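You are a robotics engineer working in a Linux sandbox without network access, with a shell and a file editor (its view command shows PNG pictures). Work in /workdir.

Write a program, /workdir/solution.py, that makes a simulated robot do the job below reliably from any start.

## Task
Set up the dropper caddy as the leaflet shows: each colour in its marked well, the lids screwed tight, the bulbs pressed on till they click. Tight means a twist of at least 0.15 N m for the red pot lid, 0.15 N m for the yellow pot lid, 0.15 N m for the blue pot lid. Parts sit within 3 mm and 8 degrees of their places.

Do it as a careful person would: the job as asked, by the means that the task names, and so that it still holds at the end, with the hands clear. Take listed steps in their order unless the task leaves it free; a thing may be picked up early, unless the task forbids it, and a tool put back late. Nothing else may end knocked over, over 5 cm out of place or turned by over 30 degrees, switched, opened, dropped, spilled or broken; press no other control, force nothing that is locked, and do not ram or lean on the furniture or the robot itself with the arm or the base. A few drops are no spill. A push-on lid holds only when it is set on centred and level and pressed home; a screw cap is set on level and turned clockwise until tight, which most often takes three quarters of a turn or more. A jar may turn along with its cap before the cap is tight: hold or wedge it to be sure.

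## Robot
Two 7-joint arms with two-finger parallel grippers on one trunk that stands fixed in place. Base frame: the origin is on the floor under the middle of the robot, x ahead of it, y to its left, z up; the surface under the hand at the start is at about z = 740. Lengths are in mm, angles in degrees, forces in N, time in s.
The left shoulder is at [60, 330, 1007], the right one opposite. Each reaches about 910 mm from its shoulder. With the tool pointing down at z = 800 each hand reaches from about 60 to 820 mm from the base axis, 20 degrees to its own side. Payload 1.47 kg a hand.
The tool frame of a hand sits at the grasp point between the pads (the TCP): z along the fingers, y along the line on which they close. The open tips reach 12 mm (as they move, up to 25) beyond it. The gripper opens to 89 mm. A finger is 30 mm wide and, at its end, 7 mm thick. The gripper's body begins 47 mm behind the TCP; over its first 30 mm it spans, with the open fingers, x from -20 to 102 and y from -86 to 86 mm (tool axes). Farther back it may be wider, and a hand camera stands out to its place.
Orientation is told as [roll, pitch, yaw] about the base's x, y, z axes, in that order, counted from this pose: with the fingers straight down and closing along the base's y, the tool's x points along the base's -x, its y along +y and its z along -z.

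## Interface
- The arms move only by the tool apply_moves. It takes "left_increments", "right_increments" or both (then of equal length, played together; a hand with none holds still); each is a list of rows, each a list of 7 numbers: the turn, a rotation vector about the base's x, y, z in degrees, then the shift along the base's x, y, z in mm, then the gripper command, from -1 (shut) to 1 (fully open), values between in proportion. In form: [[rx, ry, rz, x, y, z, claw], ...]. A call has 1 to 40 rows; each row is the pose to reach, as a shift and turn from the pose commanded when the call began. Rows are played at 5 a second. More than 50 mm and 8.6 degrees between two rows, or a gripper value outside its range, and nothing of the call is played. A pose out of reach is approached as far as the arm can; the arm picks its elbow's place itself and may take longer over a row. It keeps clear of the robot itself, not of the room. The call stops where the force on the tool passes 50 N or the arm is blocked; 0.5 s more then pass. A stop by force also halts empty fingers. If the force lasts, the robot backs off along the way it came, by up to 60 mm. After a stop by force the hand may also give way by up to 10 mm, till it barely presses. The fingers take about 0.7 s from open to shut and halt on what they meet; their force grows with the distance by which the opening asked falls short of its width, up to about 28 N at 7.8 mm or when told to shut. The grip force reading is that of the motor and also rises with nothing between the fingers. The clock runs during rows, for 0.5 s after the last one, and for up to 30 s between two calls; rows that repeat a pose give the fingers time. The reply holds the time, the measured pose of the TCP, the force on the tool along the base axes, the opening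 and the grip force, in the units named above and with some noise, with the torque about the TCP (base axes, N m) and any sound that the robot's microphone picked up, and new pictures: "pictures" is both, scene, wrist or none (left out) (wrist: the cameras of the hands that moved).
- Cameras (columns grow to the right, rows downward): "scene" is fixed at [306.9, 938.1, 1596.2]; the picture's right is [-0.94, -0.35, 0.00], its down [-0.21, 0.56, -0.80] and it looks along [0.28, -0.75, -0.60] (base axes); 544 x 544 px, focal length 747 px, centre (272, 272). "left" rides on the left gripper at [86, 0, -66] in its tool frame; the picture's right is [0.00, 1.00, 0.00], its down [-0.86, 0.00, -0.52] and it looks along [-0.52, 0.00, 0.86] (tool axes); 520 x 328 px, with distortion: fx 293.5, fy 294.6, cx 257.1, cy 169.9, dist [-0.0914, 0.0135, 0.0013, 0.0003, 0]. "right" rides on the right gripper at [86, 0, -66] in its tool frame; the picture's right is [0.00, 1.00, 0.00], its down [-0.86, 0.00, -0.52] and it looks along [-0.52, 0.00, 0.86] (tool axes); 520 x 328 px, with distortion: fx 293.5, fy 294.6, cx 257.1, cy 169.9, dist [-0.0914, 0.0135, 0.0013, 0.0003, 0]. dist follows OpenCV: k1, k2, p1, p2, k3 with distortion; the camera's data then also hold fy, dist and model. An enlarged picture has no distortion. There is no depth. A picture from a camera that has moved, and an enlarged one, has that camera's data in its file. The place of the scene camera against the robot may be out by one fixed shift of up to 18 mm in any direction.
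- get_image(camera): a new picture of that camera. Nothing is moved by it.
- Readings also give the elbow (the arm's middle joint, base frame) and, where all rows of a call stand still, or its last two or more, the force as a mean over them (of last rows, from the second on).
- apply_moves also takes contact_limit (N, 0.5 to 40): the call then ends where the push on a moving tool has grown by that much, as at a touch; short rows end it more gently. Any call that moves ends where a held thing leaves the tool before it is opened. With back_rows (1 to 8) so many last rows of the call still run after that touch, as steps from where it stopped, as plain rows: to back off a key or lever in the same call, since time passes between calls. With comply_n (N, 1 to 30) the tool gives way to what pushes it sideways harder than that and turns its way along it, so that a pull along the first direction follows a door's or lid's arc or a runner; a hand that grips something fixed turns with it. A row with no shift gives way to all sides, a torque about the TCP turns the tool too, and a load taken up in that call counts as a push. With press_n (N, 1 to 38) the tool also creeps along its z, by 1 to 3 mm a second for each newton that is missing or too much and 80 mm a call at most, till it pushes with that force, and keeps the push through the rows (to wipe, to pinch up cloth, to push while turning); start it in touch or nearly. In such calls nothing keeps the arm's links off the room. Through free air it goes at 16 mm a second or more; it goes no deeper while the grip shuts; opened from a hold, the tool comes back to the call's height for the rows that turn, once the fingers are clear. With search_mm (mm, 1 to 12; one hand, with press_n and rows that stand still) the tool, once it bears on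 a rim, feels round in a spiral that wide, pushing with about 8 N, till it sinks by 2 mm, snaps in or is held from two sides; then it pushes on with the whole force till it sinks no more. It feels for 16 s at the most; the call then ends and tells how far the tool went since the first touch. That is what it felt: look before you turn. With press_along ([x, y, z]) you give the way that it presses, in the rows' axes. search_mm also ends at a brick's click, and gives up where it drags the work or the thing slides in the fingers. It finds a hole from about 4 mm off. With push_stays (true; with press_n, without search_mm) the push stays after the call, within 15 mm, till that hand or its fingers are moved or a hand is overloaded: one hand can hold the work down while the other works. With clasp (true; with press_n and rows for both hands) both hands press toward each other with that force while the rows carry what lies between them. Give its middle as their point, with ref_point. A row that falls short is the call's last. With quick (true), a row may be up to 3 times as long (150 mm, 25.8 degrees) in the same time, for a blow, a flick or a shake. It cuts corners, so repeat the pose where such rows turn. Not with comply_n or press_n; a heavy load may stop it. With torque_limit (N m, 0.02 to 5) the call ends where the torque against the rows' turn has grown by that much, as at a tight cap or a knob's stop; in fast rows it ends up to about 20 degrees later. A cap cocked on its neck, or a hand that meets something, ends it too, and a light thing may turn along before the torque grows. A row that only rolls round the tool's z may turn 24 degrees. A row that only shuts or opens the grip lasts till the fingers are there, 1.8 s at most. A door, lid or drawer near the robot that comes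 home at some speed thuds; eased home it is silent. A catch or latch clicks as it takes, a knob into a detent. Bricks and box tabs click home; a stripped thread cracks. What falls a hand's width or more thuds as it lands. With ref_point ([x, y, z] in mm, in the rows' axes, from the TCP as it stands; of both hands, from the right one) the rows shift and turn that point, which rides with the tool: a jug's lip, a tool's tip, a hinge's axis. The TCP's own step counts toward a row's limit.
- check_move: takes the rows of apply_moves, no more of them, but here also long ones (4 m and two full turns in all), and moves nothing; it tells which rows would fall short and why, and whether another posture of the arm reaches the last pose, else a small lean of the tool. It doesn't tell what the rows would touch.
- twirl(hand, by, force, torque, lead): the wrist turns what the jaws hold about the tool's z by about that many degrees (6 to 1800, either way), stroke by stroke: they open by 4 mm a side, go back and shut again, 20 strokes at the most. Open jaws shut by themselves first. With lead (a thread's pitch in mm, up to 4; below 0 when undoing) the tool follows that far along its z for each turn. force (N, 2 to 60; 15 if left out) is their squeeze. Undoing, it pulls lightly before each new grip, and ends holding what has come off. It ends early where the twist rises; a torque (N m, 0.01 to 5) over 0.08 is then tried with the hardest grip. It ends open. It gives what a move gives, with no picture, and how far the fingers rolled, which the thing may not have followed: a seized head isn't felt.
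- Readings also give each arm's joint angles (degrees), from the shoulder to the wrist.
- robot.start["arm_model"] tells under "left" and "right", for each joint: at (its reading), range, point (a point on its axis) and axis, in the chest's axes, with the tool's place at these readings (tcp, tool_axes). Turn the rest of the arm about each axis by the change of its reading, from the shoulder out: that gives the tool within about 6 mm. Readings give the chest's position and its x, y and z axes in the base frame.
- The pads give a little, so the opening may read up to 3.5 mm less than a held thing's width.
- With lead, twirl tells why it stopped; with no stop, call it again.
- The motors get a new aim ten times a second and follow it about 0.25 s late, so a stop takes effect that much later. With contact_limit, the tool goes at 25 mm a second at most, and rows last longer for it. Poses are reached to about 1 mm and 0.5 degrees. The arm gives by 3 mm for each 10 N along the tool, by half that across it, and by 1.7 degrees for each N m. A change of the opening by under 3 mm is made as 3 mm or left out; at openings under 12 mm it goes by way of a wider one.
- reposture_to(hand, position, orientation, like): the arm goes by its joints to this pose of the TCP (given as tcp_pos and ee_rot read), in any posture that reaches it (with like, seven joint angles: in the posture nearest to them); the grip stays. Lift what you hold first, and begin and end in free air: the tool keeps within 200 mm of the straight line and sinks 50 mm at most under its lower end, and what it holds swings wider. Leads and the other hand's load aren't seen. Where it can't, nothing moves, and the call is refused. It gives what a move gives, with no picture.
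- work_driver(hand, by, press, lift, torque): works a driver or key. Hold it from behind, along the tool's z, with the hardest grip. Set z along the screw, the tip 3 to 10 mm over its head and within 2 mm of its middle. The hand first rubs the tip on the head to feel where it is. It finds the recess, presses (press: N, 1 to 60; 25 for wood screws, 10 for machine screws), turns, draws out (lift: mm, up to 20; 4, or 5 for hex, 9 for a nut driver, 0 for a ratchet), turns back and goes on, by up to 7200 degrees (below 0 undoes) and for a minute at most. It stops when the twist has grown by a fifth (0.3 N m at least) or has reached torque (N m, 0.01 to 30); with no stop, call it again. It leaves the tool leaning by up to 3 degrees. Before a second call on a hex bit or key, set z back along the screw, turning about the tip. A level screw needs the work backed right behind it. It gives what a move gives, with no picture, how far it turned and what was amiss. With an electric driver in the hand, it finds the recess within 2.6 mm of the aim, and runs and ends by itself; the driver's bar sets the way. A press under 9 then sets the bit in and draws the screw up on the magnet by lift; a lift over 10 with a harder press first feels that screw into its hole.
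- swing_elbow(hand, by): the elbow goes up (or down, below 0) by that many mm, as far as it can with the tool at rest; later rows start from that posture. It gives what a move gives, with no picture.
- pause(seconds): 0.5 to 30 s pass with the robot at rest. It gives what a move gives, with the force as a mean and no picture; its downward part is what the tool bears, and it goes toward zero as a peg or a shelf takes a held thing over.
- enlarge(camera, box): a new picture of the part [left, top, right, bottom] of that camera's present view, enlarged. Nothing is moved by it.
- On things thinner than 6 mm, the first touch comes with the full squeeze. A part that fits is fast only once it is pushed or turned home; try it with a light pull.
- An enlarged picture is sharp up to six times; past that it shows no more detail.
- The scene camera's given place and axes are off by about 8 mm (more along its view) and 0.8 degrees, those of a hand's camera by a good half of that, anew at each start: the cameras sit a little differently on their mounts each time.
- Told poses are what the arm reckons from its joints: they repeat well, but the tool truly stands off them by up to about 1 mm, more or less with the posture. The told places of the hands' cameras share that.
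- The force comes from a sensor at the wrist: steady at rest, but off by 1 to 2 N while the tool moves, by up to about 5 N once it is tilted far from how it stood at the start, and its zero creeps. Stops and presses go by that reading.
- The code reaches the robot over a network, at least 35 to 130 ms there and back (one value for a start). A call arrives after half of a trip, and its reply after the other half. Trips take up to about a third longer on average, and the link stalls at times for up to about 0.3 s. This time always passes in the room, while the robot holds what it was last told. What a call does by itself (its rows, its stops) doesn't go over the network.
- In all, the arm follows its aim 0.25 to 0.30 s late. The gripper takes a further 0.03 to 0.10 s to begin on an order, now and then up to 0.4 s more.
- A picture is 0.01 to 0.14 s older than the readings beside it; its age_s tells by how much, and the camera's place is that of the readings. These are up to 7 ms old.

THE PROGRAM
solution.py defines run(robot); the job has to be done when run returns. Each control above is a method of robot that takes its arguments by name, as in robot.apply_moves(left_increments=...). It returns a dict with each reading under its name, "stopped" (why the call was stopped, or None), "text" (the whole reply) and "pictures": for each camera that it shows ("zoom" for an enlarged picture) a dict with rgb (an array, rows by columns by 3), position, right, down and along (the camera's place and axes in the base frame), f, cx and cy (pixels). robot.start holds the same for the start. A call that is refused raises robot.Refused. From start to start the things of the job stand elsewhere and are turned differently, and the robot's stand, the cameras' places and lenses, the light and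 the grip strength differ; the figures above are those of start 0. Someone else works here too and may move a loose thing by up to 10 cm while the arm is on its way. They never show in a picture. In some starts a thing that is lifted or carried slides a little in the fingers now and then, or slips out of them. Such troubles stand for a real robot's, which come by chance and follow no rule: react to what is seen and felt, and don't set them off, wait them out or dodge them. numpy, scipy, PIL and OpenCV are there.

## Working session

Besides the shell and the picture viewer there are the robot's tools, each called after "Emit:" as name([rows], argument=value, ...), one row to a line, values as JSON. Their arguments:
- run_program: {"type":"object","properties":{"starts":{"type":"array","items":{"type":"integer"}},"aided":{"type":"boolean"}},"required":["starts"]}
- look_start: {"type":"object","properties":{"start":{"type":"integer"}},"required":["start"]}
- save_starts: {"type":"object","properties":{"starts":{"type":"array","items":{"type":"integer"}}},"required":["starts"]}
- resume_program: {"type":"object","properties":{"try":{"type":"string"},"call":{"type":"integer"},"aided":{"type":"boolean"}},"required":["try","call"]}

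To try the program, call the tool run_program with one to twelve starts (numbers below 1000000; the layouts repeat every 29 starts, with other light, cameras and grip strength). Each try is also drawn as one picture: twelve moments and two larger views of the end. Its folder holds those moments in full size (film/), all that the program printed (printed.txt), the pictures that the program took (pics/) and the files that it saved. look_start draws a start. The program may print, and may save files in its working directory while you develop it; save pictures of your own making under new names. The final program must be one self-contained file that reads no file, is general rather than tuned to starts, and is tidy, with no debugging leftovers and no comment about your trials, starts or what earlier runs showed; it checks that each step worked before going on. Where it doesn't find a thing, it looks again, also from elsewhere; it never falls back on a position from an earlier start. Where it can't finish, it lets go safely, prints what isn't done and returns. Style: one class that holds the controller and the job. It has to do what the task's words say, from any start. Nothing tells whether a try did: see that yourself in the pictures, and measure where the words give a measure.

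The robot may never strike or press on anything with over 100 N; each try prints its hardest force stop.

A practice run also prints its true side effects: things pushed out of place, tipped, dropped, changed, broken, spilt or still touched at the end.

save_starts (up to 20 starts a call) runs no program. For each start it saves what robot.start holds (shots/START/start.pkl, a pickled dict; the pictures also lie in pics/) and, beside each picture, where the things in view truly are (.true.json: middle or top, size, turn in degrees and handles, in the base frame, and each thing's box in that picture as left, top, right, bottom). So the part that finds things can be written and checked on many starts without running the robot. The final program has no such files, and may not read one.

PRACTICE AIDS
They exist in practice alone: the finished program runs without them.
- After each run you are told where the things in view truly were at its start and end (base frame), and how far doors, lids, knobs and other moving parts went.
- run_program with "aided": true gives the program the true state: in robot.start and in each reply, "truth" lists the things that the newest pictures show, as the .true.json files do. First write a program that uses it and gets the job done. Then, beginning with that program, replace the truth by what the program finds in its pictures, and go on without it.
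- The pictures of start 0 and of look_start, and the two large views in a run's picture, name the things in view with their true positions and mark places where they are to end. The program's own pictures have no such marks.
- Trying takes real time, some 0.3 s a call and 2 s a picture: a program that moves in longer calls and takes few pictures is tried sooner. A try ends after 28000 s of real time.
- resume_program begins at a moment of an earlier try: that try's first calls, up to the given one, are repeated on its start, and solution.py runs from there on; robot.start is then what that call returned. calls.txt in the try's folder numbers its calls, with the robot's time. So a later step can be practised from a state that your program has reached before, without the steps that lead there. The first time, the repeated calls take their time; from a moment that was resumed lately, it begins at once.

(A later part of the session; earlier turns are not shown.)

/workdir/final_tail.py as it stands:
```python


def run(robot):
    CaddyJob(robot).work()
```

```bash
cd /workdir && ls && cat mkfinal.sh mk.sh && cat core.py
```

```text
col.py
core.py
dev.py
devlib.py
e0.py
e1.py
e10.py
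e11.py
e12.py
e13.py
e2.py
e3.py
e4.py
e5.py
e6.py
e7.py
e8.py
e9.py
final_tail.py
fit0.py
g1.py
hs.py
job1.py
job2.py
job3.py
job4.py
lib0.py
mk.sh
mkfinal.sh
mont.py
old
pics
runs
s2.py
shots
solution.py
st.py
start0
t1.py
t2.py
t3.py
t4.py
t5.py
t6.py
t7.py
t8.py
tab.py
tab2.py
v
#!/bin/sh
cd /workdir; cat core.py job1.py job2.py job3.py job4.py final_tail.py > solution.py && python3 -c "import solution" && wc solution.py
#!/bin/sh
cd /workdir; cat core.py job1.py job2.py job3.py $(ls job[4-9].py 2>/dev/null) dev.py "$@" > solution.py && python3 -c "import solution"
"""Sets up the dropper caddy: pots into their wells, then lids, stems and bulbs.

Lengths are in mm and angles in degrees. Everything is located by fitting the outline of its
model to the colour edges in the pictures of the hand cameras.
"""
from contextlib import suppress
from itertools import combinations, product
from types import SimpleNamespace as Record

import cv2
import numpy as np
from scipy.ndimage import distance_transform_edt, map_coordinates
from scipy.spatial.transform import Rotation

COLOURS = ("red", "yellow", "blue")
HANDS = ("left", "right")
UP = np.array([0.0, 0.0, 1.0])

TABLE_GREEN = np.array([0.90, 1.0, 0.82])
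TABLE = 740.0
TRAY_FLOOR = TABLE + 5.0
RACK_TOP = TABLE + 75.0
CADDY_TOP = TABLE + 32.0
WELL_PITCH, WELL_Y, MARK_Y = 85.2, 10.0, -33.4


def turn(axis, angle):
    return Rotation.from_euler(axis, angle, degrees=True).as_matrix()


def rotation(vector):
    return Rotation.from_rotvec(vector, degrees=True).as_matrix()


def rotvec(matrix):
    return Rotation.from_matrix(matrix).as_rotvec(degrees=True)


def wrap(angle, period=360.0):
    return (angle + period / 2) % period - period / 2


def bearing(vector):
    return float(np.degrees(np.arctan2(vector[1], vector[0])))


def tilt_of(axes):
    """The shortest turn from upright to the z of these axes."""
    return Rotation.align_vectors([axes[:, 2]], [UP])[0].as_matrix()


def tool_axes(heading, lean=0.0):
    """A tool that points down, its camera toward heading and its fingers leaning that way."""
    return turn("z", heading) @ turn("y", -lean) @ np.diag([1.0, -1.0, -1.0])


def lathe(*profile):
    """Points on circles about z, given as (radius, height)."""
    a = np.linspace(0, 2 * np.pi, 40, endpoint=False)
    return np.vstack([np.c_[r * np.cos(a), r * np.sin(a), np.full(40, z)] for r, z in profile])


def slab(half_x, half_y, corner, heights, centre=(0.0, 0.0)):
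    """Points on a rounded rectangle, repeated at each height."""
    a = np.radians(np.concatenate([np.linspace(q, q + 90, 6) for q in (0, 90, 180, 270)]))
    x = centre[0] + np.repeat([1, -1, -1, 1], 6) * (half_x - corner) + corner * np.cos(a)
    y = centre[1] + np.repeat([1, 1, -1, -1], 6) * (half_y - corner) + corner * np.sin(a)
    return np.vstack([np.c_[x, y, np.full(24, z)] for z in heights])


# Each shape is a list of convex pieces with their paint; None stands for the part's own colour.
SHAPES = {
    "pot": [(None, np.vstack([slab(22, 22, 5.5, (1.5, 52.5)), slab(20.5, 20.5, 4, (0, 54.5))])),
            (None, lathe((17.2, 54.5), (17.2, 68)))],
    "lid": [(None, lathe((21.4, 0), (21.4, 16.5))), (None, lathe((11.5, 16.5), (11.5, 22)))],
    "stem": [(None, lathe((10.4, 0), (10.4, 14))),
             ("white", lathe((6, 14), (6.2, 24), (4.8, 27)))],
    "bulb": [(None, lathe((10.2, 0), (10.2, 17))),
             (None, lathe((15.2, 17.8), (15.2, 45.3), (10.5, 48), (4.5, 49)))],
    "caddy": [("wood", slab(135, 50, 1, (-32, 0)))]
    + [(c, slab(20, 7.3, 6.2, (0,), ((k - 1) * WELL_PITCH, MARK_Y))) for k, c in enumerate(COLOURS)]
    + [("shade", slab(22.9, 22.9, 0.3, (0,), (k * WELL_PITCH, WELL_Y))) for k in (-1, 0, 1)],
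}

# hand: which hand takes the part; width and tips: its width where it is gripped, and the height
# of the fingertips on it; foot and top: its ends along its axis; radius: the room that it takes;
# seat: the height of its origin over that of the part below it. Counted up from the seat:
# mouth, where it first meets that part; entered, where it is surely in; loose, where it rests
# unfastened. lying: the tilt at which it comes to rest when it has fallen over.
PARTS = {
    "pot": Record(hand="left", width=44, tips=29, foot=0, top=68, radius=29,
                  seat=-20, mouth=20, entered=10, loose=0, lying=90),
    "lid": Record(hand="left", width=43, tips=4, foot=0, top=22, radius=22,
                  seat=55, mouth=13, entered=8, loose=5, lying=None),
    "stem": Record(hand="right", width=21, tips=2.5, foot=-66, top=27, radius=11,
                   seat=22, mouth=66, entered=15, loose=0, lying=84),
    "bulb": Record(hand="right", width=30, tips=19, foot=0, top=49, radius=16,
                   seat=14, mouth=13, entered=6, loose=11, lying=90),
}
CADDY = ("caddy", None)
TIGHT = 0.26  # N m as the wrist reads it: the 0.15 asked, and a margin
ATTEMPTS = 4
LOOKOUTS = {"left": [(610, 280), (580, 40), (500, 380), (700, 300), (450, 130)],
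            "right": [(630, -190), (580, 0), (500, -300), (700, -250), (450, -100)]}
SUPPORT = {"caddy": CADDY_TOP, "pot": TRAY_FLOOR, "lid": TRAY_FLOOR, "stem": RACK_TOP, "bulb": TRAY_FLOOR}

# How freely a fit may shift (mm) and turn (degrees) a thing, along and about the base's axes.
RESTING = (30, 30, 0.01, 0.01, 0.01, 20)
UNSURE_HEIGHT = (30, 30, 5, 0.01, 0.01, 20)
LOOSE = (30, 30, 15, 10, 10, 20)
ROUND = (30, 30, 0.01, 0.01, 0.01, 0.01)
SLIDING = (0.01, 0.01, 10, 0.01, 0.01, 0.01)


class CaddyJob:
    """The controller of the two arms, their cameras, and the job."""

    def __init__(self, robot):
        self.robot = robot
        self.state = dict(robot.start)
        self.opening = {h: self.state[h + "_gripper_width"] for h in HANDS}
        self.lens, self.mount, self.mount_error, self.shoulder, self.wrist_sign = {}, {}, {}, {}, {}
        for hand in HANDS:
            picture, arm = robot.start["pictures"][hand], robot.start["arm_model"][hand]
            p, R = self.pose(hand)
            axes = np.array([picture["right"], picture["down"], picture["along"]])
            self.lens[hand] = picture
            self.mount[hand] = (R.T @ (picture["position"] - p), axes @ R)
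            self.mount_error[hand] = np.zeros(6)
            self.shoulder[hand] = np.add(self.state["chest position"], arm["point"][0])
            self.wrist_sign[hand] = -np.sign(np.dot(arm["axis"][6], R[:, 2]))
        self.gains = {h: np.ones(3, np.float32) for h in HANDS}
        self.aim = {h: self.pose(h)[0] for h in HANDS}
        self.things = {}
        self.astray = set()
        self.placed = []
        self.rack = {}
        self.bumps = []
        self.back = 0.0
        self.berth = np.zeros(3)
        self.done = set()
        self.held = None
        self.snapped = False

    # ------------------------------------------------------------------ arms

    def call(self, control, **arguments):
        reply = getattr(self.robot, control)(**arguments)
        self.state.update(reply)
        self.snapped |= "snap" in reply["text"].partition("heard:")[2]
        if self.held:
            p, R = self.pose(self.held.hand)
            self.held.part.p, self.held.part.R = p + R @ self.held.offset, R @ self.held.axes
        return reply

    def pose(self, hand):
        R = Rotation.from_euler("xyz", self.state[hand + "_ee_rot"], degrees=True).as_matrix()
        return np.array(self.state[hand + "_tcp_pos"], float), R @ np.diag([-1.0, 1.0, -1.0])

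    def width(self, hand):
        return self.state[hand + "_gripper_width"]

    @staticmethod
    def fingertip(width):
        """How far the tips stand out beyond the TCP: they swing forward as they close."""
        return float(np.sqrt(55.0 ** 2 - (width / 2 - 9) ** 2) - 30.0)

    def outward(self, hand, p):
        return bearing(np.asarray(p) - self.shoulder[hand])

    def spare_reach(self, hand, p, R):
        """By how much the arm could still stretch at this pose; p may be an array of points."""
        d = np.asarray(p) - 247.0 * R[:, 2] - self.shoulder[hand]
        along = d @ R[:, 2]
        across = np.sqrt(np.maximum((d * d).sum(-1) - along ** 2, 0))
        return 649.0 - np.hypot(across - 76.0, along)

    def legs(self, hand, waypoints, step):
        """Poses along the waypoints. The wrist turns the way that keeps off its joint's stop."""
        p, R = self.pose(hand)
        wound = self.outward(hand, p) + self.wrist_sign[hand] * self.state[hand + "_joint angles"][6]
        heading = wound + wrap(self.heading(R) - wound)
        poses = []
        for q, S in waypoints:
            goal = self.outward(hand, q) + wrap(self.heading(S) - self.outward(hand, q))
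            if abs(wrap(goal - heading)) < 15:
                goal = heading + wrap(goal - heading)
            level = turn("z", -heading) @ R
            swing = rotvec(turn("z", -goal) @ S @ level.T)
            angle = np.hypot(goal - heading, np.linalg.norm(swing)) + 0.4 * min(
                abs(goal - heading), np.linalg.norm(swing))
            count = int(np.ceil(max(np.linalg.norm(q - p) / step, angle / 8.0, 1e-3)))
            for t in np.arange(1, count + 1) / count:
                poses.append((p + t * (q - p),
                              turn("z", heading + t * (goal - heading)) @ rotation(t * swing) @ level))
            p, R, heading = q, S, goal
        return poses

    @staticmethod
    def heading(R):
        return bearing(np.cross(UP, R[:, 1]))

    def move(self, hand, *waypoints, step=40.0, rest=0, **options):
        """Moves through waypoints (position, axes), step mm a row. Returns why it stopped early."""
        poses = self.legs(hand, waypoints or [self.pose(hand)], step)
        poses += poses[-1:] * rest
        claw = float(np.clip(self.opening[hand] / 44.5 - 1, -1, 1))
        p, R = self.pose(hand)
        if waypoints:
            p += np.clip(self.aim[hand] - p, -0.5, 0.5)
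            self.aim[hand] = poses[-1][0]
        for first in range(0, len(poses), 40):
            rows = [[*map(float, rotvec(S @ R.T)), *map(float, q - p), claw]
                    for q, S in poses[first:first + 40]]
            reply = self.call("apply_moves", **{hand + "_increments": rows}, **options)
            if reply["stopped"]:
                return reply["stopped"]
            p, R = poses[first + len(rows) - 1]
        return None

    def jaws(self, hand, opening):
        self.opening[hand] = opening
        self.move(hand, rest=1)

    # ------------------------------------------------------------------ pictures

    def snap(self, hand, around=None, size=60.0):
        """An undistorted picture: the whole view, or a field of that half size around a point."""
        lens = self.lens[hand]
        rows, columns = lens["rgb"].shape[:2]
        box = [0, 0, columns, rows]
        if around is not None:
            p, R = self.pose(hand)
            x, y, z = self.mount[hand][1] @ (R.T @ (around - p) - self.mount[hand][0])
            half = np.array([columns, rows]) * min(size * lens["f"] / z / rows, 0.5)
            centre = np.array([lens["cx"], lens["cy"]]) + lens["f"] * np.array([x, y]) / z
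            centre = np.clip(centre, half, np.array([columns, rows]) - half)
            box = [int(round(v)) for v in (*(centre - half), *(centre + half))]
        picture = self.robot.enlarge(camera=hand, box=box)["pictures"]["zoom"]
        axes = np.array([picture["right"], picture["down"], picture["along"]])
        left, _, right = np.linalg.svd(axes.T @ self.mount[hand][1])
        return Record(
            hand=hand, rgb=self.balance(hand, picture["rgb"]),
            f=picture["f"], centre=np.array([picture["cx"], picture["cy"]]) - 0.5,
            p=self.pose(hand)[0], R=left @ right, width=self.width(hand))

    def balance(self, hand, rgb):
        """Takes out grain and colour cast; the green of the table serves as the reference."""
        rgb = cv2.GaussianBlur(rgb.astype(np.float32), (0, 0), 0.6)
        table = rgb[self.tint(rgb, "table") > 0]
        if len(table) > 15000:
            self.gains[hand] = (TABLE_GREEN / np.median(table / table[:, 1:2], axis=0)).astype(np.float32)
        return rgb * self.gains[hand]

    def camera(self, view):
        """Place and axes (right, down, along as rows) of the camera, with its mount corrected."""
        place, axes = self.mount[view.hand]
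        error = self.mount_error[view.hand]
        axes = axes @ view.R.T
        return view.p + view.R @ place + axes.T @ error[:3], rotation(error[3:]) @ axes

    def project(self, view, points):
        place, axes = self.camera(view)
        local = (points - place) @ axes.T
        return view.centre + view.f * local[:, :2] / np.maximum(local[:, 2:], 1.0), local

    def on_plane(self, view, pixel, height):
        place, axes = self.camera(view)
        ray = axes.T @ np.append((pixel - view.centre) / view.f, 1.0)
        return place + ray * (height - place[2]) / min(ray[2], -1e-3)

    @staticmethod
    def tint(rgb, paint):
        """Positive where the pixels have this paint, whatever their brightness."""
        r, g, b = np.moveaxis(np.log(rgb + 5.0), -1, 0)
        warm, lime = r - g, g - b
        if paint == "red":
            return np.minimum(warm - lime - 0.18, warm - 0.24)
        if paint == "yellow":
            return np.minimum(np.minimum(lime - 1.25 * warm - 0.29, lime - 0.48), warm)
        if paint == "blue":
            return -lime - 0.1
        if paint == "wood":
            return warm - 0.07
        if paint == "table":
            return np.minimum(np.minimum(0.03 - warm, warm + 0.3),
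                              np.minimum(lime - warm - 0.14, g - np.log(45.0)))
        return np.minimum(np.minimum(0.21 - np.hypot(warm - 0.05, lime - 0.09), 0.19 - lime + warm),
                          g - np.log(55.0))

    # ------------------------------------------------------------------ model fitting

    @staticmethod
    def thing(kind, colour, p, R):
        return Record(kind=kind, colour=colour, p=np.array(p, float), R=R, match=0.0, seen=0.0)

    def fingers(self, view):
        """The two fingers as convex pieces in the base frame."""
        tip, inner = self.fingertip(view.width), view.width / 2
        corners = np.array([(x, inner + y, z) for x in (-17, 17) for y, z in (
            (-1, tip + 1), (9, tip + 1), (-1, -40), (16, tip - 12), (38, -25), (38, -40))])
        return [view.p + (corners * [1, side, 1]) @ view.R.T for side in (1, -1)]

    def hull(self, view, points):
        """The outline of a convex piece in the picture: corners, their points, outward normals."""
        pixels, local = self.project(view, points)
        order = cv2.convexHull(pixels.astype(np.float32), returnPoints=False).ravel()
        sides = np.roll(pixels[order], -1, axis=0) - pixels[order]
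        lengths = np.linalg.norm(sides, axis=1) + 1e-9
        return Record(pixels=pixels[order], points=points[order], lengths=lengths,
                      normals=sides[:, ::-1] * [1, -1] / lengths[:, None],
                      distance=np.linalg.norm(local.mean(0)), ahead=local[:, 2].min() > 15)

    def outlines(self, view, things, others, with_fingers):
        """Yields (index of the thing, paint, points, normals, count before any were hidden)."""
        pieces = [(k, thing, paint or thing.colour, self.hull(view, thing.p + points @ thing.R.T))
                  for k, thing in enumerate([*things, *others]) for paint, points in SHAPES[thing.kind]]
        covers = [(thing, paint, hull) for _, thing, paint, hull in pieces
                  if thing.kind != "caddy" and hull.ahead]
        if with_fingers:
            covers += [(None, "black", self.hull(view, points)) for points in self.fingers(view)]
        caddy = self.things.get(CADDY)
        for k, thing, paint, hull in pieces:
            if k >= len(things) or not hull.ahead:
                continue
            ends = np.cumsum(hull.lengths)
            count = int(np.clip(ends[-1] / 3, 8, 120))
            way = (np.arange(count) + 0.5) * ends[-1] / count
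            side = np.searchsorted(ends, way)
            back = ((ends[side] - way) / hull.lengths[side])[:, None]
            points = hull.points[side] * back + hull.points[(side + 1) % len(ends)] * (1 - back)
            pixels, normals = self.project(view, points)[0], hull.normals[side]
            keep = ((pixels > 5) & (pixels < np.array(view.rgb.shape[1::-1]) - 6)).all(1)
            own = np.ones(count, bool)
            for owner, other_paint, cover in covers:
                if cover is not hull and (other_paint == paint or cover.distance < hull.distance
                                          or thing.kind == "caddy"):
                    gap = ((pixels + normals)[:, None] - cover.pixels) * cover.normals
                    clear = gap.sum(-1).max(1) > (0.5 if owner is thing else 3.0)
                    keep &= clear
                    own &= clear | (owner is not thing)
            if caddy is not None and thing.kind != "caddy":
                keep &= ~(np.abs((points - caddy.p) @ caddy.R + [0, 0, 20]) < [135, 50, 22]).all(1)
            if thing.kind == "pot":
                local = (points - thing.p) @ thing.R
                sight = (self.camera(view)[0] - points) @ thing.R
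                facing = np.sign(local) * sight / np.linalg.norm(sight, axis=1)[:, None]
                glares = ((np.abs(local) > [20, 20, 67]) & (facing > 0.02) & (facing < [0.3, 0.3, 0.6])).any(1)
                keep &= ~glares
                own &= ~glares
            yield k, paint, points[keep], normals[keep], own.sum()

    def edges(self, view, pixels, normals, paint, radius):
        """How far out along each normal the paint ends, in pixels; NaN where no edge is near."""
        t = np.arange(-np.ceil(radius) - 3, np.ceil(radius) + 3.1, 0.5)
        line = pixels[:, None] + t[:, None] * normals[:, None]
        rgb = np.stack([map_coordinates(view.rgb[..., c], [line[..., 1], line[..., 0]], order=1,
                                        mode="nearest") for c in range(3)], -1)
        if paint == "shade":
            rise = np.gradient(np.log(rgb.sum(-1) + 10), axis=1)[:, 6:-6]
            at, found = rise.argmax(1) + 6, rise.max(1) > 0.02
        else:
            inside = self.tint(rgb, paint) > 0
            leaves = (inside[:, :-1] & ~inside[:, 1:])[:, 6:-6]
            at, found = np.where(leaves, np.abs(t[6:-7]), np.inf).argmin(1) + 6, leaves.any(1)
            rgb = (rgb + 3) / (rgb + 3).sum(-1, keepdims=True) ** 0.85
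        window = rgb[np.arange(len(at))[:, None], at[:, None] + np.arange(-6, 7)]
        inner, outer = window[:, :2].mean(1, keepdims=True), window[:, -2:].mean(1, keepdims=True)
        share = ((window - outer) * (inner - outer)).sum(-1) / (((inner - outer) ** 2).sum(-1) + 1e-6)
        return np.where(found, t[at] - 3.25 + 0.5 * np.clip(share, 0, 1).sum(1), np.nan)

    def fit(self, views, things, freedom, others=(), mount=False, with_fingers=True,
            radii=(12, 7, 4, 2.5, 1.5)):
        """Moves the things (and with mount, the camera) till their outlines lie on the edges.

        Leaves in each thing the share of its outline in view (seen) and the share of that
        which lies on an edge (match).
        """
        prior = 1 / np.concatenate([np.tile(freedom, len(things)),
                                    (5, 5, 12, 0.7, 0.7, 0.7) if mount else [1e-4] * 6]) ** 2
        moved = np.zeros(len(prior))
        for radius in radii:
            rows, gaps, scales = [np.zeros((0, len(prior)))], [[]], [[]]
            tally = np.zeros((len(things), 3))
            for view in views:
                camera_axes = self.camera(view)[1]
                for k, paint, points, normals, count in self.outlines(view, things, others, with_fingers):
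                    tally[k, 1:] += len(points), count
                    if not len(points):
                        continue
                    pixels, local = self.project(view, points)
                    per_mm = view.f / local[:, 2].mean()
                    gap = self.edges(view, pixels, normals, paint, min(max(radius * per_mm, 2), 40))
                    tally[k, 0] += (np.abs(gap) < max(1.3, 0.8 * per_mm)).sum()
                    slope = np.c_[normals, -(normals * local[:, :2]).sum(1) / local[:, 2]]
                    slope *= view.f / local[:, 2:]
                    shift = slope @ camera_axes
                    row = np.zeros((len(points), len(prior)))
                    row[:, 6 * k:6 * k + 6] = np.c_[shift, np.radians(np.cross(points - things[k].p, shift))]
                    row[:, -6:] = np.c_[-slope, np.radians(np.cross(local, slope))]
                    good = np.isfinite(gap)
                    rows.append(row[good])
                    gaps.append(gap[good])
                    scales.append(np.full(good.sum(), max(0.6, 0.3 * radius * per_mm)))
            rows, gaps, scales = np.vstack(rows), np.concatenate(gaps), np.concatenate(scales)
            change = np.zeros(len(prior))
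            for _ in range(4):
                weight = 0.3 / (1 + ((gaps - rows @ change) / scales) ** 2)
                change = np.linalg.solve((rows.T * weight) @ rows + np.diag(prior),
                                         (rows.T * weight) @ gaps - prior * moved)
            moved += change
            for k, thing in enumerate(things):
                thing.p = thing.p + change[6 * k:6 * k + 3]
                thing.R = rotation(change[6 * k + 3:6 * k + 6]) @ thing.R
                thing.match = tally[k, 0] / max(tally[k, 1], 1)
                thing.seen = tally[k, 1] / max(tally[k, 2], 1)
            if mount:
                self.mount_error[views[0].hand] += change[-6:]

    def blobs(self, view, colour):
        """Yields the middle and the area of each patch of that colour, holes included."""
        mask = (self.tint(view.rgb, colour) > 0).astype(np.uint8)
        for contour in cv2.findContours(mask, cv2.RETR_EXTERNAL, cv2.CHAIN_APPROX_SIMPLE)[0]:
            m = cv2.moments(cv2.convexHull(contour))
            if m["m00"] > 25:
                yield np.array([m["m10"], m["m01"]]) / m["m00"], m["m00"]

    def candidates(self, view, kind, colour, rests, others=()):
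        """Fits of a part, at each (height, axes) of rests, to every patch of about the right size."""
        painted = np.vstack([points for paint, points in SHAPES[kind] if paint is None])
        found = []
        for middle, area in self.blobs(view, colour):
            for height, R in rests:
                offset = R @ painted.mean(0)
                part = self.thing(kind, colour, self.on_plane(view, middle, height + offset[2]) - offset, R)
                outline = self.hull(view, part.p + painted @ R.T).pixels.astype(np.float32)
                if 0.55 < area / (cv2.contourArea(outline) + 1) < 1.7:
                    self.fit([view], [part], UNSURE_HEIGHT, others=others)
                    found.append(part)
        return found

    def caddy_candidates(self, view):
        """Fits of the caddy to every pair of colour patches that lie as its marks or its pots do."""
        anchors = []
        for k, colour in enumerate(COLOURS):
            for y, z in [(MARK_Y, 0)] + [(WELL_Y - 4, 30)] * (("pot", colour) in self.placed):
                anchors += [(np.array([(k - 1) * WELL_PITCH, y, z]), self.on_plane(view, middle, CADDY_TOP + z))
                            for middle, _ in self.blobs(view, colour)]
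        found = []
        for (i, a), (j, b) in combinations(anchors, 2):
            if i[0] < j[0] and abs(np.linalg.norm(b - a) / np.linalg.norm(j - i) - 1) < 0.11:
                R = turn("z", bearing(b - a) - bearing(j - i))
                caddy = self.thing(*CADDY, (a + b) / 2 - R @ (i + j) / 2, R)
                self.fit([view], [caddy], UNSURE_HEIGHT, others=self.riders(caddy), radii=(18, 12, 7, 4, 2.5, 1.5))
                found.append(caddy)
        return found

    def riders(self, caddy):
        """The parts in the caddy as they would stand if it stood like this."""
        old = self.things.get(CADDY, caddy)
        spin = caddy.R @ old.R.T
        return [self.thing(*key, caddy.p + spin @ (self.things[key].p - old.p), spin @ self.things[key].R)
                for key in self.placed]
```

```bash
cd /workdir && cat job1.py job2.py
```

```text
    # ------------------------------------------------------------------ finding things

    def rise(self, hand, height):
        p, R = self.pose(hand)
        return np.array([p[0], p[1], max(p[2], height)]), R

    def travel(self, hand, p, R, height, **options):
        """Up to that height of the TCP, across, and down to the pose."""
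        return self.move(hand, self.rise(hand, height), (np.array([p[0], p[1], max(p[2], height)]), R),
                         (np.asarray(p, float), R), rest=1, **options)

    def wound_up(self, hand):
        """How far the upper arm's two roll joints have drifted from the middle of their range."""
        angles = self.state[hand + "_joint angles"]
        return max(abs(angles[0]), abs(angles[2]))

    def park(self, hand):
        """Takes the hand aside, and there unwinds its arm."""
        p = np.array([370.0, 1.5 * self.shoulder[hand][1], 1010.0])
        if np.linalg.norm(self.pose(hand)[0] - p) > 30:
            self.travel(hand, p, tool_axes(0), 980)
        if self.wound_up(hand) > 50:
            with suppress(self.robot.Refused):
                self.call("reposture_to", hand=hand, position=p.tolist(), orientation=[0, 0, 180],
                          like=[-11, -26, -14, 134, -6, 71, 6])

    def take_over(self, hand):
        """Gets the other hand out of the way."""
        self.park(HANDS[1 - HANDS.index(hand)])
        if self.wound_up(hand) > 130:
            self.park(hand)

    def hover_camera(self, hand, x, y, height=380.0):
        """Has the camera look straight down onto this place of the table, or as near as it gets."""
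        R = tool_axes(0, 28)
        p = np.array([x, y, TABLE + height]) - R @ self.mount[hand][0]
        while self.spare_reach(hand, p, R) < 20:
            p += 0.03 * (self.shoulder[hand] - p) * [1, 1, 0]
        self.travel(hand, p, R, 1010 if self.held else 960)

    def overview(self, hand, x, y):
        self.hover_camera(hand, x, y)
        return self.snap(hand)

    def standing(self, kind, height):
        return [(height, turn("z", yaw)) for yaw in ((0, 30, 60) if kind == "pot" else (0,))]

    def in_bounds(self, kind, p):
        """The beads further to the right belong to another job, and look much like lids."""
        return p[1] > (-250 if kind == "lid" else -520)

    def recognise(self, view, kind, colour):
        """The best fit of this thing, standing as it is laid out; None if there is none."""
        if kind == "caddy":
            found = self.caddy_candidates(view)
        else:
            found = [t for t in self.candidates(view, kind, colour, self.standing(kind, SUPPORT[kind]))
                     if self.in_bounds(kind, t.p)
                     and all(np.linalg.norm((t.p - u.p)[:2]) > 30 for u in self.stack(colour))]
        best = max((t for t in found if t.match > 0.55 and t.seen > 0.5), key=lambda t: t.match, default=None)
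        if best is not None:
            best.p = self.on_plane(view, self.project(view, best.p[None])[0][0], SUPPORT[kind])
        return best

    def examine(self, view, kind, colour):
        """Zooms in on each patch of a part's colour: it may stand or lie there, on whatever."""
        size, caddy, hand = PARTS[kind], self.things[CADDY], view.hand
        others = self.besides(*filter(None, [self.things.get((kind, colour))]))
        found = []
        for middle, _ in self.blobs(view, colour):
            p = self.on_plane(view, middle, CADDY_TOP)
            if p[0] > self.back + 40 or not self.in_bounds(kind, p):
                continue
            floor = CADDY_TOP if (np.abs((p - caddy.p) @ caddy.R) < [140, 55, 9]).all() else TRAY_FLOOR
            rests = self.standing(kind, max(floor, SUPPORT[kind]))
            if size.lying:
                rests += [(floor - 2 + size.width / 2, turn("z", yaw) @ turn("y", size.lying))
                          for yaw in range(0, 360, 30)]
            close = self.snap(hand, p, 70)
            found += [(t, close) for t in self.candidates(close, kind, colour, rests, others)
                      if t.match > 0.55 and t.seen > 0.4]
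        if not found:
            return None
        part, close = max(found, key=lambda pair: pair[0].match)
        return part if self.triangulate(part, close, others) else None

    def triangulate(self, part, view, others):
        """Adds views from two sides to find the part's height and tilt. False if they belie it."""
        views = [view]
        for way in ((-70, 80), (-70, -80)):
            self.hover_camera(view.hand, *part.p[:2] + way, 320)
            views.append(self.snap(view.hand, part.p, 70))
        self.fit(views, [part], LOOSE, others=others, radii=(18, 12, 7, 4, 2.5, 1.5))
        if part.R[2, 2] > 0.98:
            part.R = tilt_of(part.R).T @ part.R
            self.fit(views, [part], UNSURE_HEIGHT, others=others)
            if abs(part.p[2] - SUPPORT[part.kind]) < 2.5:
                part.p[2] = SUPPORT[part.kind]
        return part.match > 0.55

    def note(self, found):
        """Takes a thing's new pose. The rack goes with the stems, and the caddy's parts with it."""
        key = found.kind, found.colour
        if key == CADDY:
            for rider in self.riders(found):
                self.note(rider)
        known = self.things.setdefault(key, found)
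        known.p, known.R = found.p, found.R
        self.astray.discard(key)
        if found.kind == "stem" and key not in self.placed and abs(found.p[2] - RACK_TOP) < 3:
            self.rack[found.colour] = [found.p - 22 * UP, found.p - 55 * UP]

    def survey(self, hand, wanted):
        """Looks from one place after another till all wanted things are seen. Returns the views."""
        views, missing = [], set(wanted)
        for place in LOOKOUTS[hand]:
            views.append(self.overview(hand, *place))
            for key in sorted(missing, key=str):
                found = self.recognise(views[-1], *key)
                if found is not None:
                    self.note(found)
                    missing.remove(key)
            if not missing:
                break
        return views

    def known(self, key):
        return key in self.things and key not in self.astray

    def calibrate(self, hand, views, keys):
        """Finds how the camera truly sits on the hand from views of the same things all round."""
        things = [self.things[key] for key in keys if self.known(key)]
        if not things:
            raise RuntimeError(f"the {hand} hand's camera finds none of the parts")
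        nearest = min(things, key=lambda t: np.linalg.norm((t.p - self.shoulder[hand])[:2])
                      + 1000 * (t.kind == "caddy"))
        p = np.array([*nearest.p[:2], TABLE + 165])
        views = list(views)
        for heading in (-85, 0, 85):
            self.travel(hand, p, tool_axes(self.outward(hand, p) + heading), p[2])
            views.append(self.snap(hand))
        self.fit(views, things, RESTING, mount=True, radii=(18, 14, 10, 7, 4, 2.5, 1.5, 1.5))

    def get_acquainted(self):
        """Each hand finds its parts and the caddy; the leaflet stands behind them all."""
        for hand in HANDS[::-1]:
            self.take_over(hand)
            keys = [CADDY] + [(kind, c) for kind in PARTS for c in COLOURS if PARTS[kind].hand == hand]
            self.calibrate(hand, self.survey(hand, keys), keys)
        if not self.known(CADDY) and not self.look_for("left", CADDY):
            raise RuntimeError("the caddy isn't to be found")
        caddy = self.things[CADDY]
        self.back = max([t.p[0] + 65 for t in self.things.values() if t.kind in ("pot", "lid")]
                        + list((caddy.p + SHAPES["caddy"][0][1] @ caddy.R.T)[:, 0]))

    def look_for(self, hand, key):
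        """Searches round where the thing was last seen, then the whole table."""
        self.astray.add(key)
        places = LOOKOUTS[hand] + LOOKOUTS[HANDS[1 - HANDS.index(hand)]][:2]
        if key in self.things:
            places = list(self.things[key].p[:2] + [(0, 0), (-110, 0), (0, 120), (0, -120)]) + places
        for place in places:
            view = self.overview(hand, *place)
            found = self.recognise(view, *key) if key == CADDY else self.examine(view, *key)
            if found is not None:
                self.note(found)
                self.review(view, key)
                return True
        return False

    def review(self, view, moved):
        """Where one thing has been moved, those that share its tray may have gone along."""
        for key, thing in list(self.things.items()):
            carried = self.held and thing is self.held.part
            if key != moved and key not in self.placed and not carried and self.spot(view, key) is None:
                found = self.recognise(view, *key)
                if found is not None and np.linalg.norm(found.p - thing.p) < 130:
                    self.note(found)

    def stack(self, colour):
        return [self.things[key] for key in self.placed if key[1] == colour]

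    def seat(self, kind, colour):
        """Where the origin of this part belongs."""
        below = list(PARTS).index(kind) - 1
        if below >= 0:
            return self.things[list(PARTS)[below], colour].p + UP * PARTS[kind].seat
        caddy = self.things[CADDY]
        return caddy.p + caddy.R @ [(COLOURS.index(colour) - 1) * WELL_PITCH, WELL_Y, PARTS[kind].seat]

    def besides(self, *things):
        return [t for key, t in self.things.items()
                if all(t is not u for u in things) and key not in self.astray]

    def spot(self, view, key, within=12.0):
        """Brings the thing's pose up to date and tells how far it was off; None if it isn't there."""
        old = self.things[key]
        new = self.thing(*key, old.p, old.R)
        featureless = old.kind not in ("caddy", "pot") and old.R[2, 2] > 0.98
        self.fit([view], [new], ROUND if featureless else RESTING, others=self.besides(old))
        off = np.linalg.norm(new.p - old.p)
        if new.match < 0.55 or new.seen < 0.1 or off > within:
            return None
        self.note(new)
        return off

    # ------------------------------------------------------------------ room for the hand

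    def balls(self, ignore=()):
        """The parts, the stem rack and what the fingers have met, as rows of (x, y, z, radius)."""
        rows = [(*p, 20.0) for points in self.rack.values() for p in points] + [(*p, 30.0) for p in self.bumps]
        for thing in self.besides(*ignore):
            if thing.kind != "caddy":
                size = PARTS[thing.kind]
                for z in np.linspace(size.foot + 8, size.top - min(0.6 * size.radius, 14), 4):
                    rows.append((*(thing.p + thing.R[:, 2] * z), size.radius))
        return np.array(rows).reshape(-1, 4)

    def room(self, p, R, opening, ignore=()):
        """The least distance of the open hand at this pose from what stands on the table."""
        tip, inner = self.fingertip(opening), opening / 2
        points = np.array([(x, side * y, z) for side in (1, -1) for x, y, z in (
            *[(x, inner + y, z) for x in (-15, 0, 15)
              for y, z in ((0, tip), (7, tip), (12, tip - 15), (20, -10), (34, -28))],
            *[(x, y, -47) for x in (-20, 20) for y in (0, 30, 60, 86)],
            *[(x, y, z) for x, z in ((50, -47), (75, -47), (102, -47), (112, -75)) for y in (0, 24)],
            *[(x, y, z) for x, y in ((-45, 0), (-30, 35)) for z in range(-90, -260, -40)])])
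        points = p + points @ R.T
        balls = self.balls(ignore)
        gaps = [(np.linalg.norm(points[:, None] - balls[:, :3], axis=2) - balls[:, 3]).min(initial=99),
                (self.back + 0.5 * (points[:, 2] - TABLE) - points[:, 0]).min()]
        caddy = self.things[CADDY]
        if all(caddy is not t for t in ignore):
            outside = np.abs((points - caddy.p) @ caddy.R + [0, 0, 16]) - [135, 50, 16]
            gaps.append(np.linalg.norm(np.maximum(outside, 0), axis=1).min() + min(outside.max(1).min(), 0))
        return min(gaps)

    def merit(self, hand, p, R, opening, ignore, rise=70.0):
        """How well a pose suits the arm and the room round it; 0 is the best."""
        spare = min(self.spare_reach(hand, p, R), self.spare_reach(hand, p + UP * rise, R))
        twist = abs(wrap(self.heading(R) - self.outward(hand, p)))
        wrist = p - 247.0 * R[:, 2]
        cramped = max(0, 280 - np.linalg.norm(wrist - self.shoulder[hand]), 220 - wrist[0])
        return -(2 * max(0, 25 - spare) + 50 * max(0, 6 - spare) + 0.04 * twist + 5 * max(0, twist - 125)
                 + cramped + 3 * max(0, 12 - self.room(p, R, opening, ignore)))

    def height_over(self, a, b, radius, ignore=()):
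        """The height of the tallest thing that lies near the straight way from a to b."""
        balls = self.balls(ignore)
        way = np.linspace(a[:2], b[:2], 30)
        near = np.linalg.norm(balls[:, None, :2] - way, axis=2).min(1) < balls[:, 3] + radius
        return max([CADDY_TOP, *(balls[near, 2] + 0.8 * balls[near, 3])])

    # ------------------------------------------------------------------ bringing the caddy within reach

    def free_table(self, views, cell=5.0):
        """A function that gives, for points on the table, the distance to anything but the caddy."""
        x, y = np.mgrid[150:950:cell, -450:550:cell]
        points = np.c_[x.ravel(), y.ravel(), np.full(x.size, TABLE)]
        caddy = self.things[CADDY]
        pieces = [t.p + shape @ t.R.T for t in (caddy, *self.riders(caddy)) for _, shape in SHAPES[t.kind]]
        free, taken = np.zeros(x.size, bool), np.zeros(x.size, bool)
        for view in views:
            green = (self.tint(view.rgb, "table") > 0).astype(np.uint8)
            state = 2 - cv2.morphologyEx(green, cv2.MORPH_CLOSE, np.ones((3, 3)))
            for piece in self.fingers(view) + pieces:
                outline = np.round(self.hull(view, piece).pixels).astype(np.int32)
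                cover = cv2.dilate(cv2.fillConvexPoly(np.zeros_like(state), outline, 1), np.ones((7, 7)))
                state[(cover > 0) & (state == 2)] = 0
            pixels = self.project(view, points)[0]
            seen = map_coordinates(state, pixels.T[::-1], order=0, cval=0)
            free |= seen == 1
            taken |= seen == 2
        beside = np.abs((points - caddy.p) @ caddy.R)[:, :2] - [135, 50]
        free |= (beside < 3).all(1) | ((beside < 22).all(1) & ~taken)
        distance = cell * distance_transform_edt(np.pad(free.reshape(x.shape), 1))
        return lambda q: map_coordinates(
            distance, [(q[..., 0] - x[0, 0]) / cell + 1, (q[..., 1] - y[0, 0]) / cell + 1], order=1)

    def strain(self, wells):
        """How ill wells at these places suit the arms. The left must stay upright, the right may lean."""
        left, right = (
            np.maximum(20 - self.spare_reach(hand, np.insert(wells, 2, height, -1), tool_axes(0)).min(-1), 0)
            for hand, height in (("left", 915.0), ("right", 945.0)))
        return (6 * left + right + 5 * np.maximum(right - 50, 0)
                + np.maximum(wells[..., 0].max(-1) + 55 - self.back, 0))

    def plan_slide(self, views):
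        """The shift and turn over the free table that bring the wells within reach of both arms."""
        caddy, distance = self.things[CADDY], self.free_table(views)
        moves = np.mgrid[-240:61:10, -200:161:10, -40:41:8].reshape(3, -1).T.astype(float)

        def carried(local, share):
            a = np.radians(bearing(caddy.R[:, 0]) + share * moves[:, 2:])
            spun = np.stack([np.cos(a) * local[:, 0] - np.sin(a) * local[:, 1],
                             np.sin(a) * local[:, 0] + np.cos(a) * local[:, 1]], -1)
            return spun + caddy.p[:2] + share * moves[:, None, :2]

        rim = np.array([(x, y) for x in np.linspace(-135, 135, 19) for y in (-50, 50)]
                       + [(x, y) for x in (-135, 135) for y in np.linspace(-35, 35, 5)])
        gaps = np.array([distance(carried(rim, share)).min(1) for share in np.linspace(0, 1, 11)])
        wells = carried(np.array([(-WELL_PITCH, WELL_Y), (WELL_PITCH, WELL_Y)]), 1)
        cost = (0.3 * np.linalg.norm(moves[:, :2], axis=1) + 0.5 * np.abs(moves[:, 2]) + self.strain(wells)
                + 2 * np.maximum(30 - gaps[-1], 0) + 40 * np.maximum(min(gaps[0, 0] - 3, 14) - gaps.min(0), 0))
        return moves[cost.argmin()]
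```

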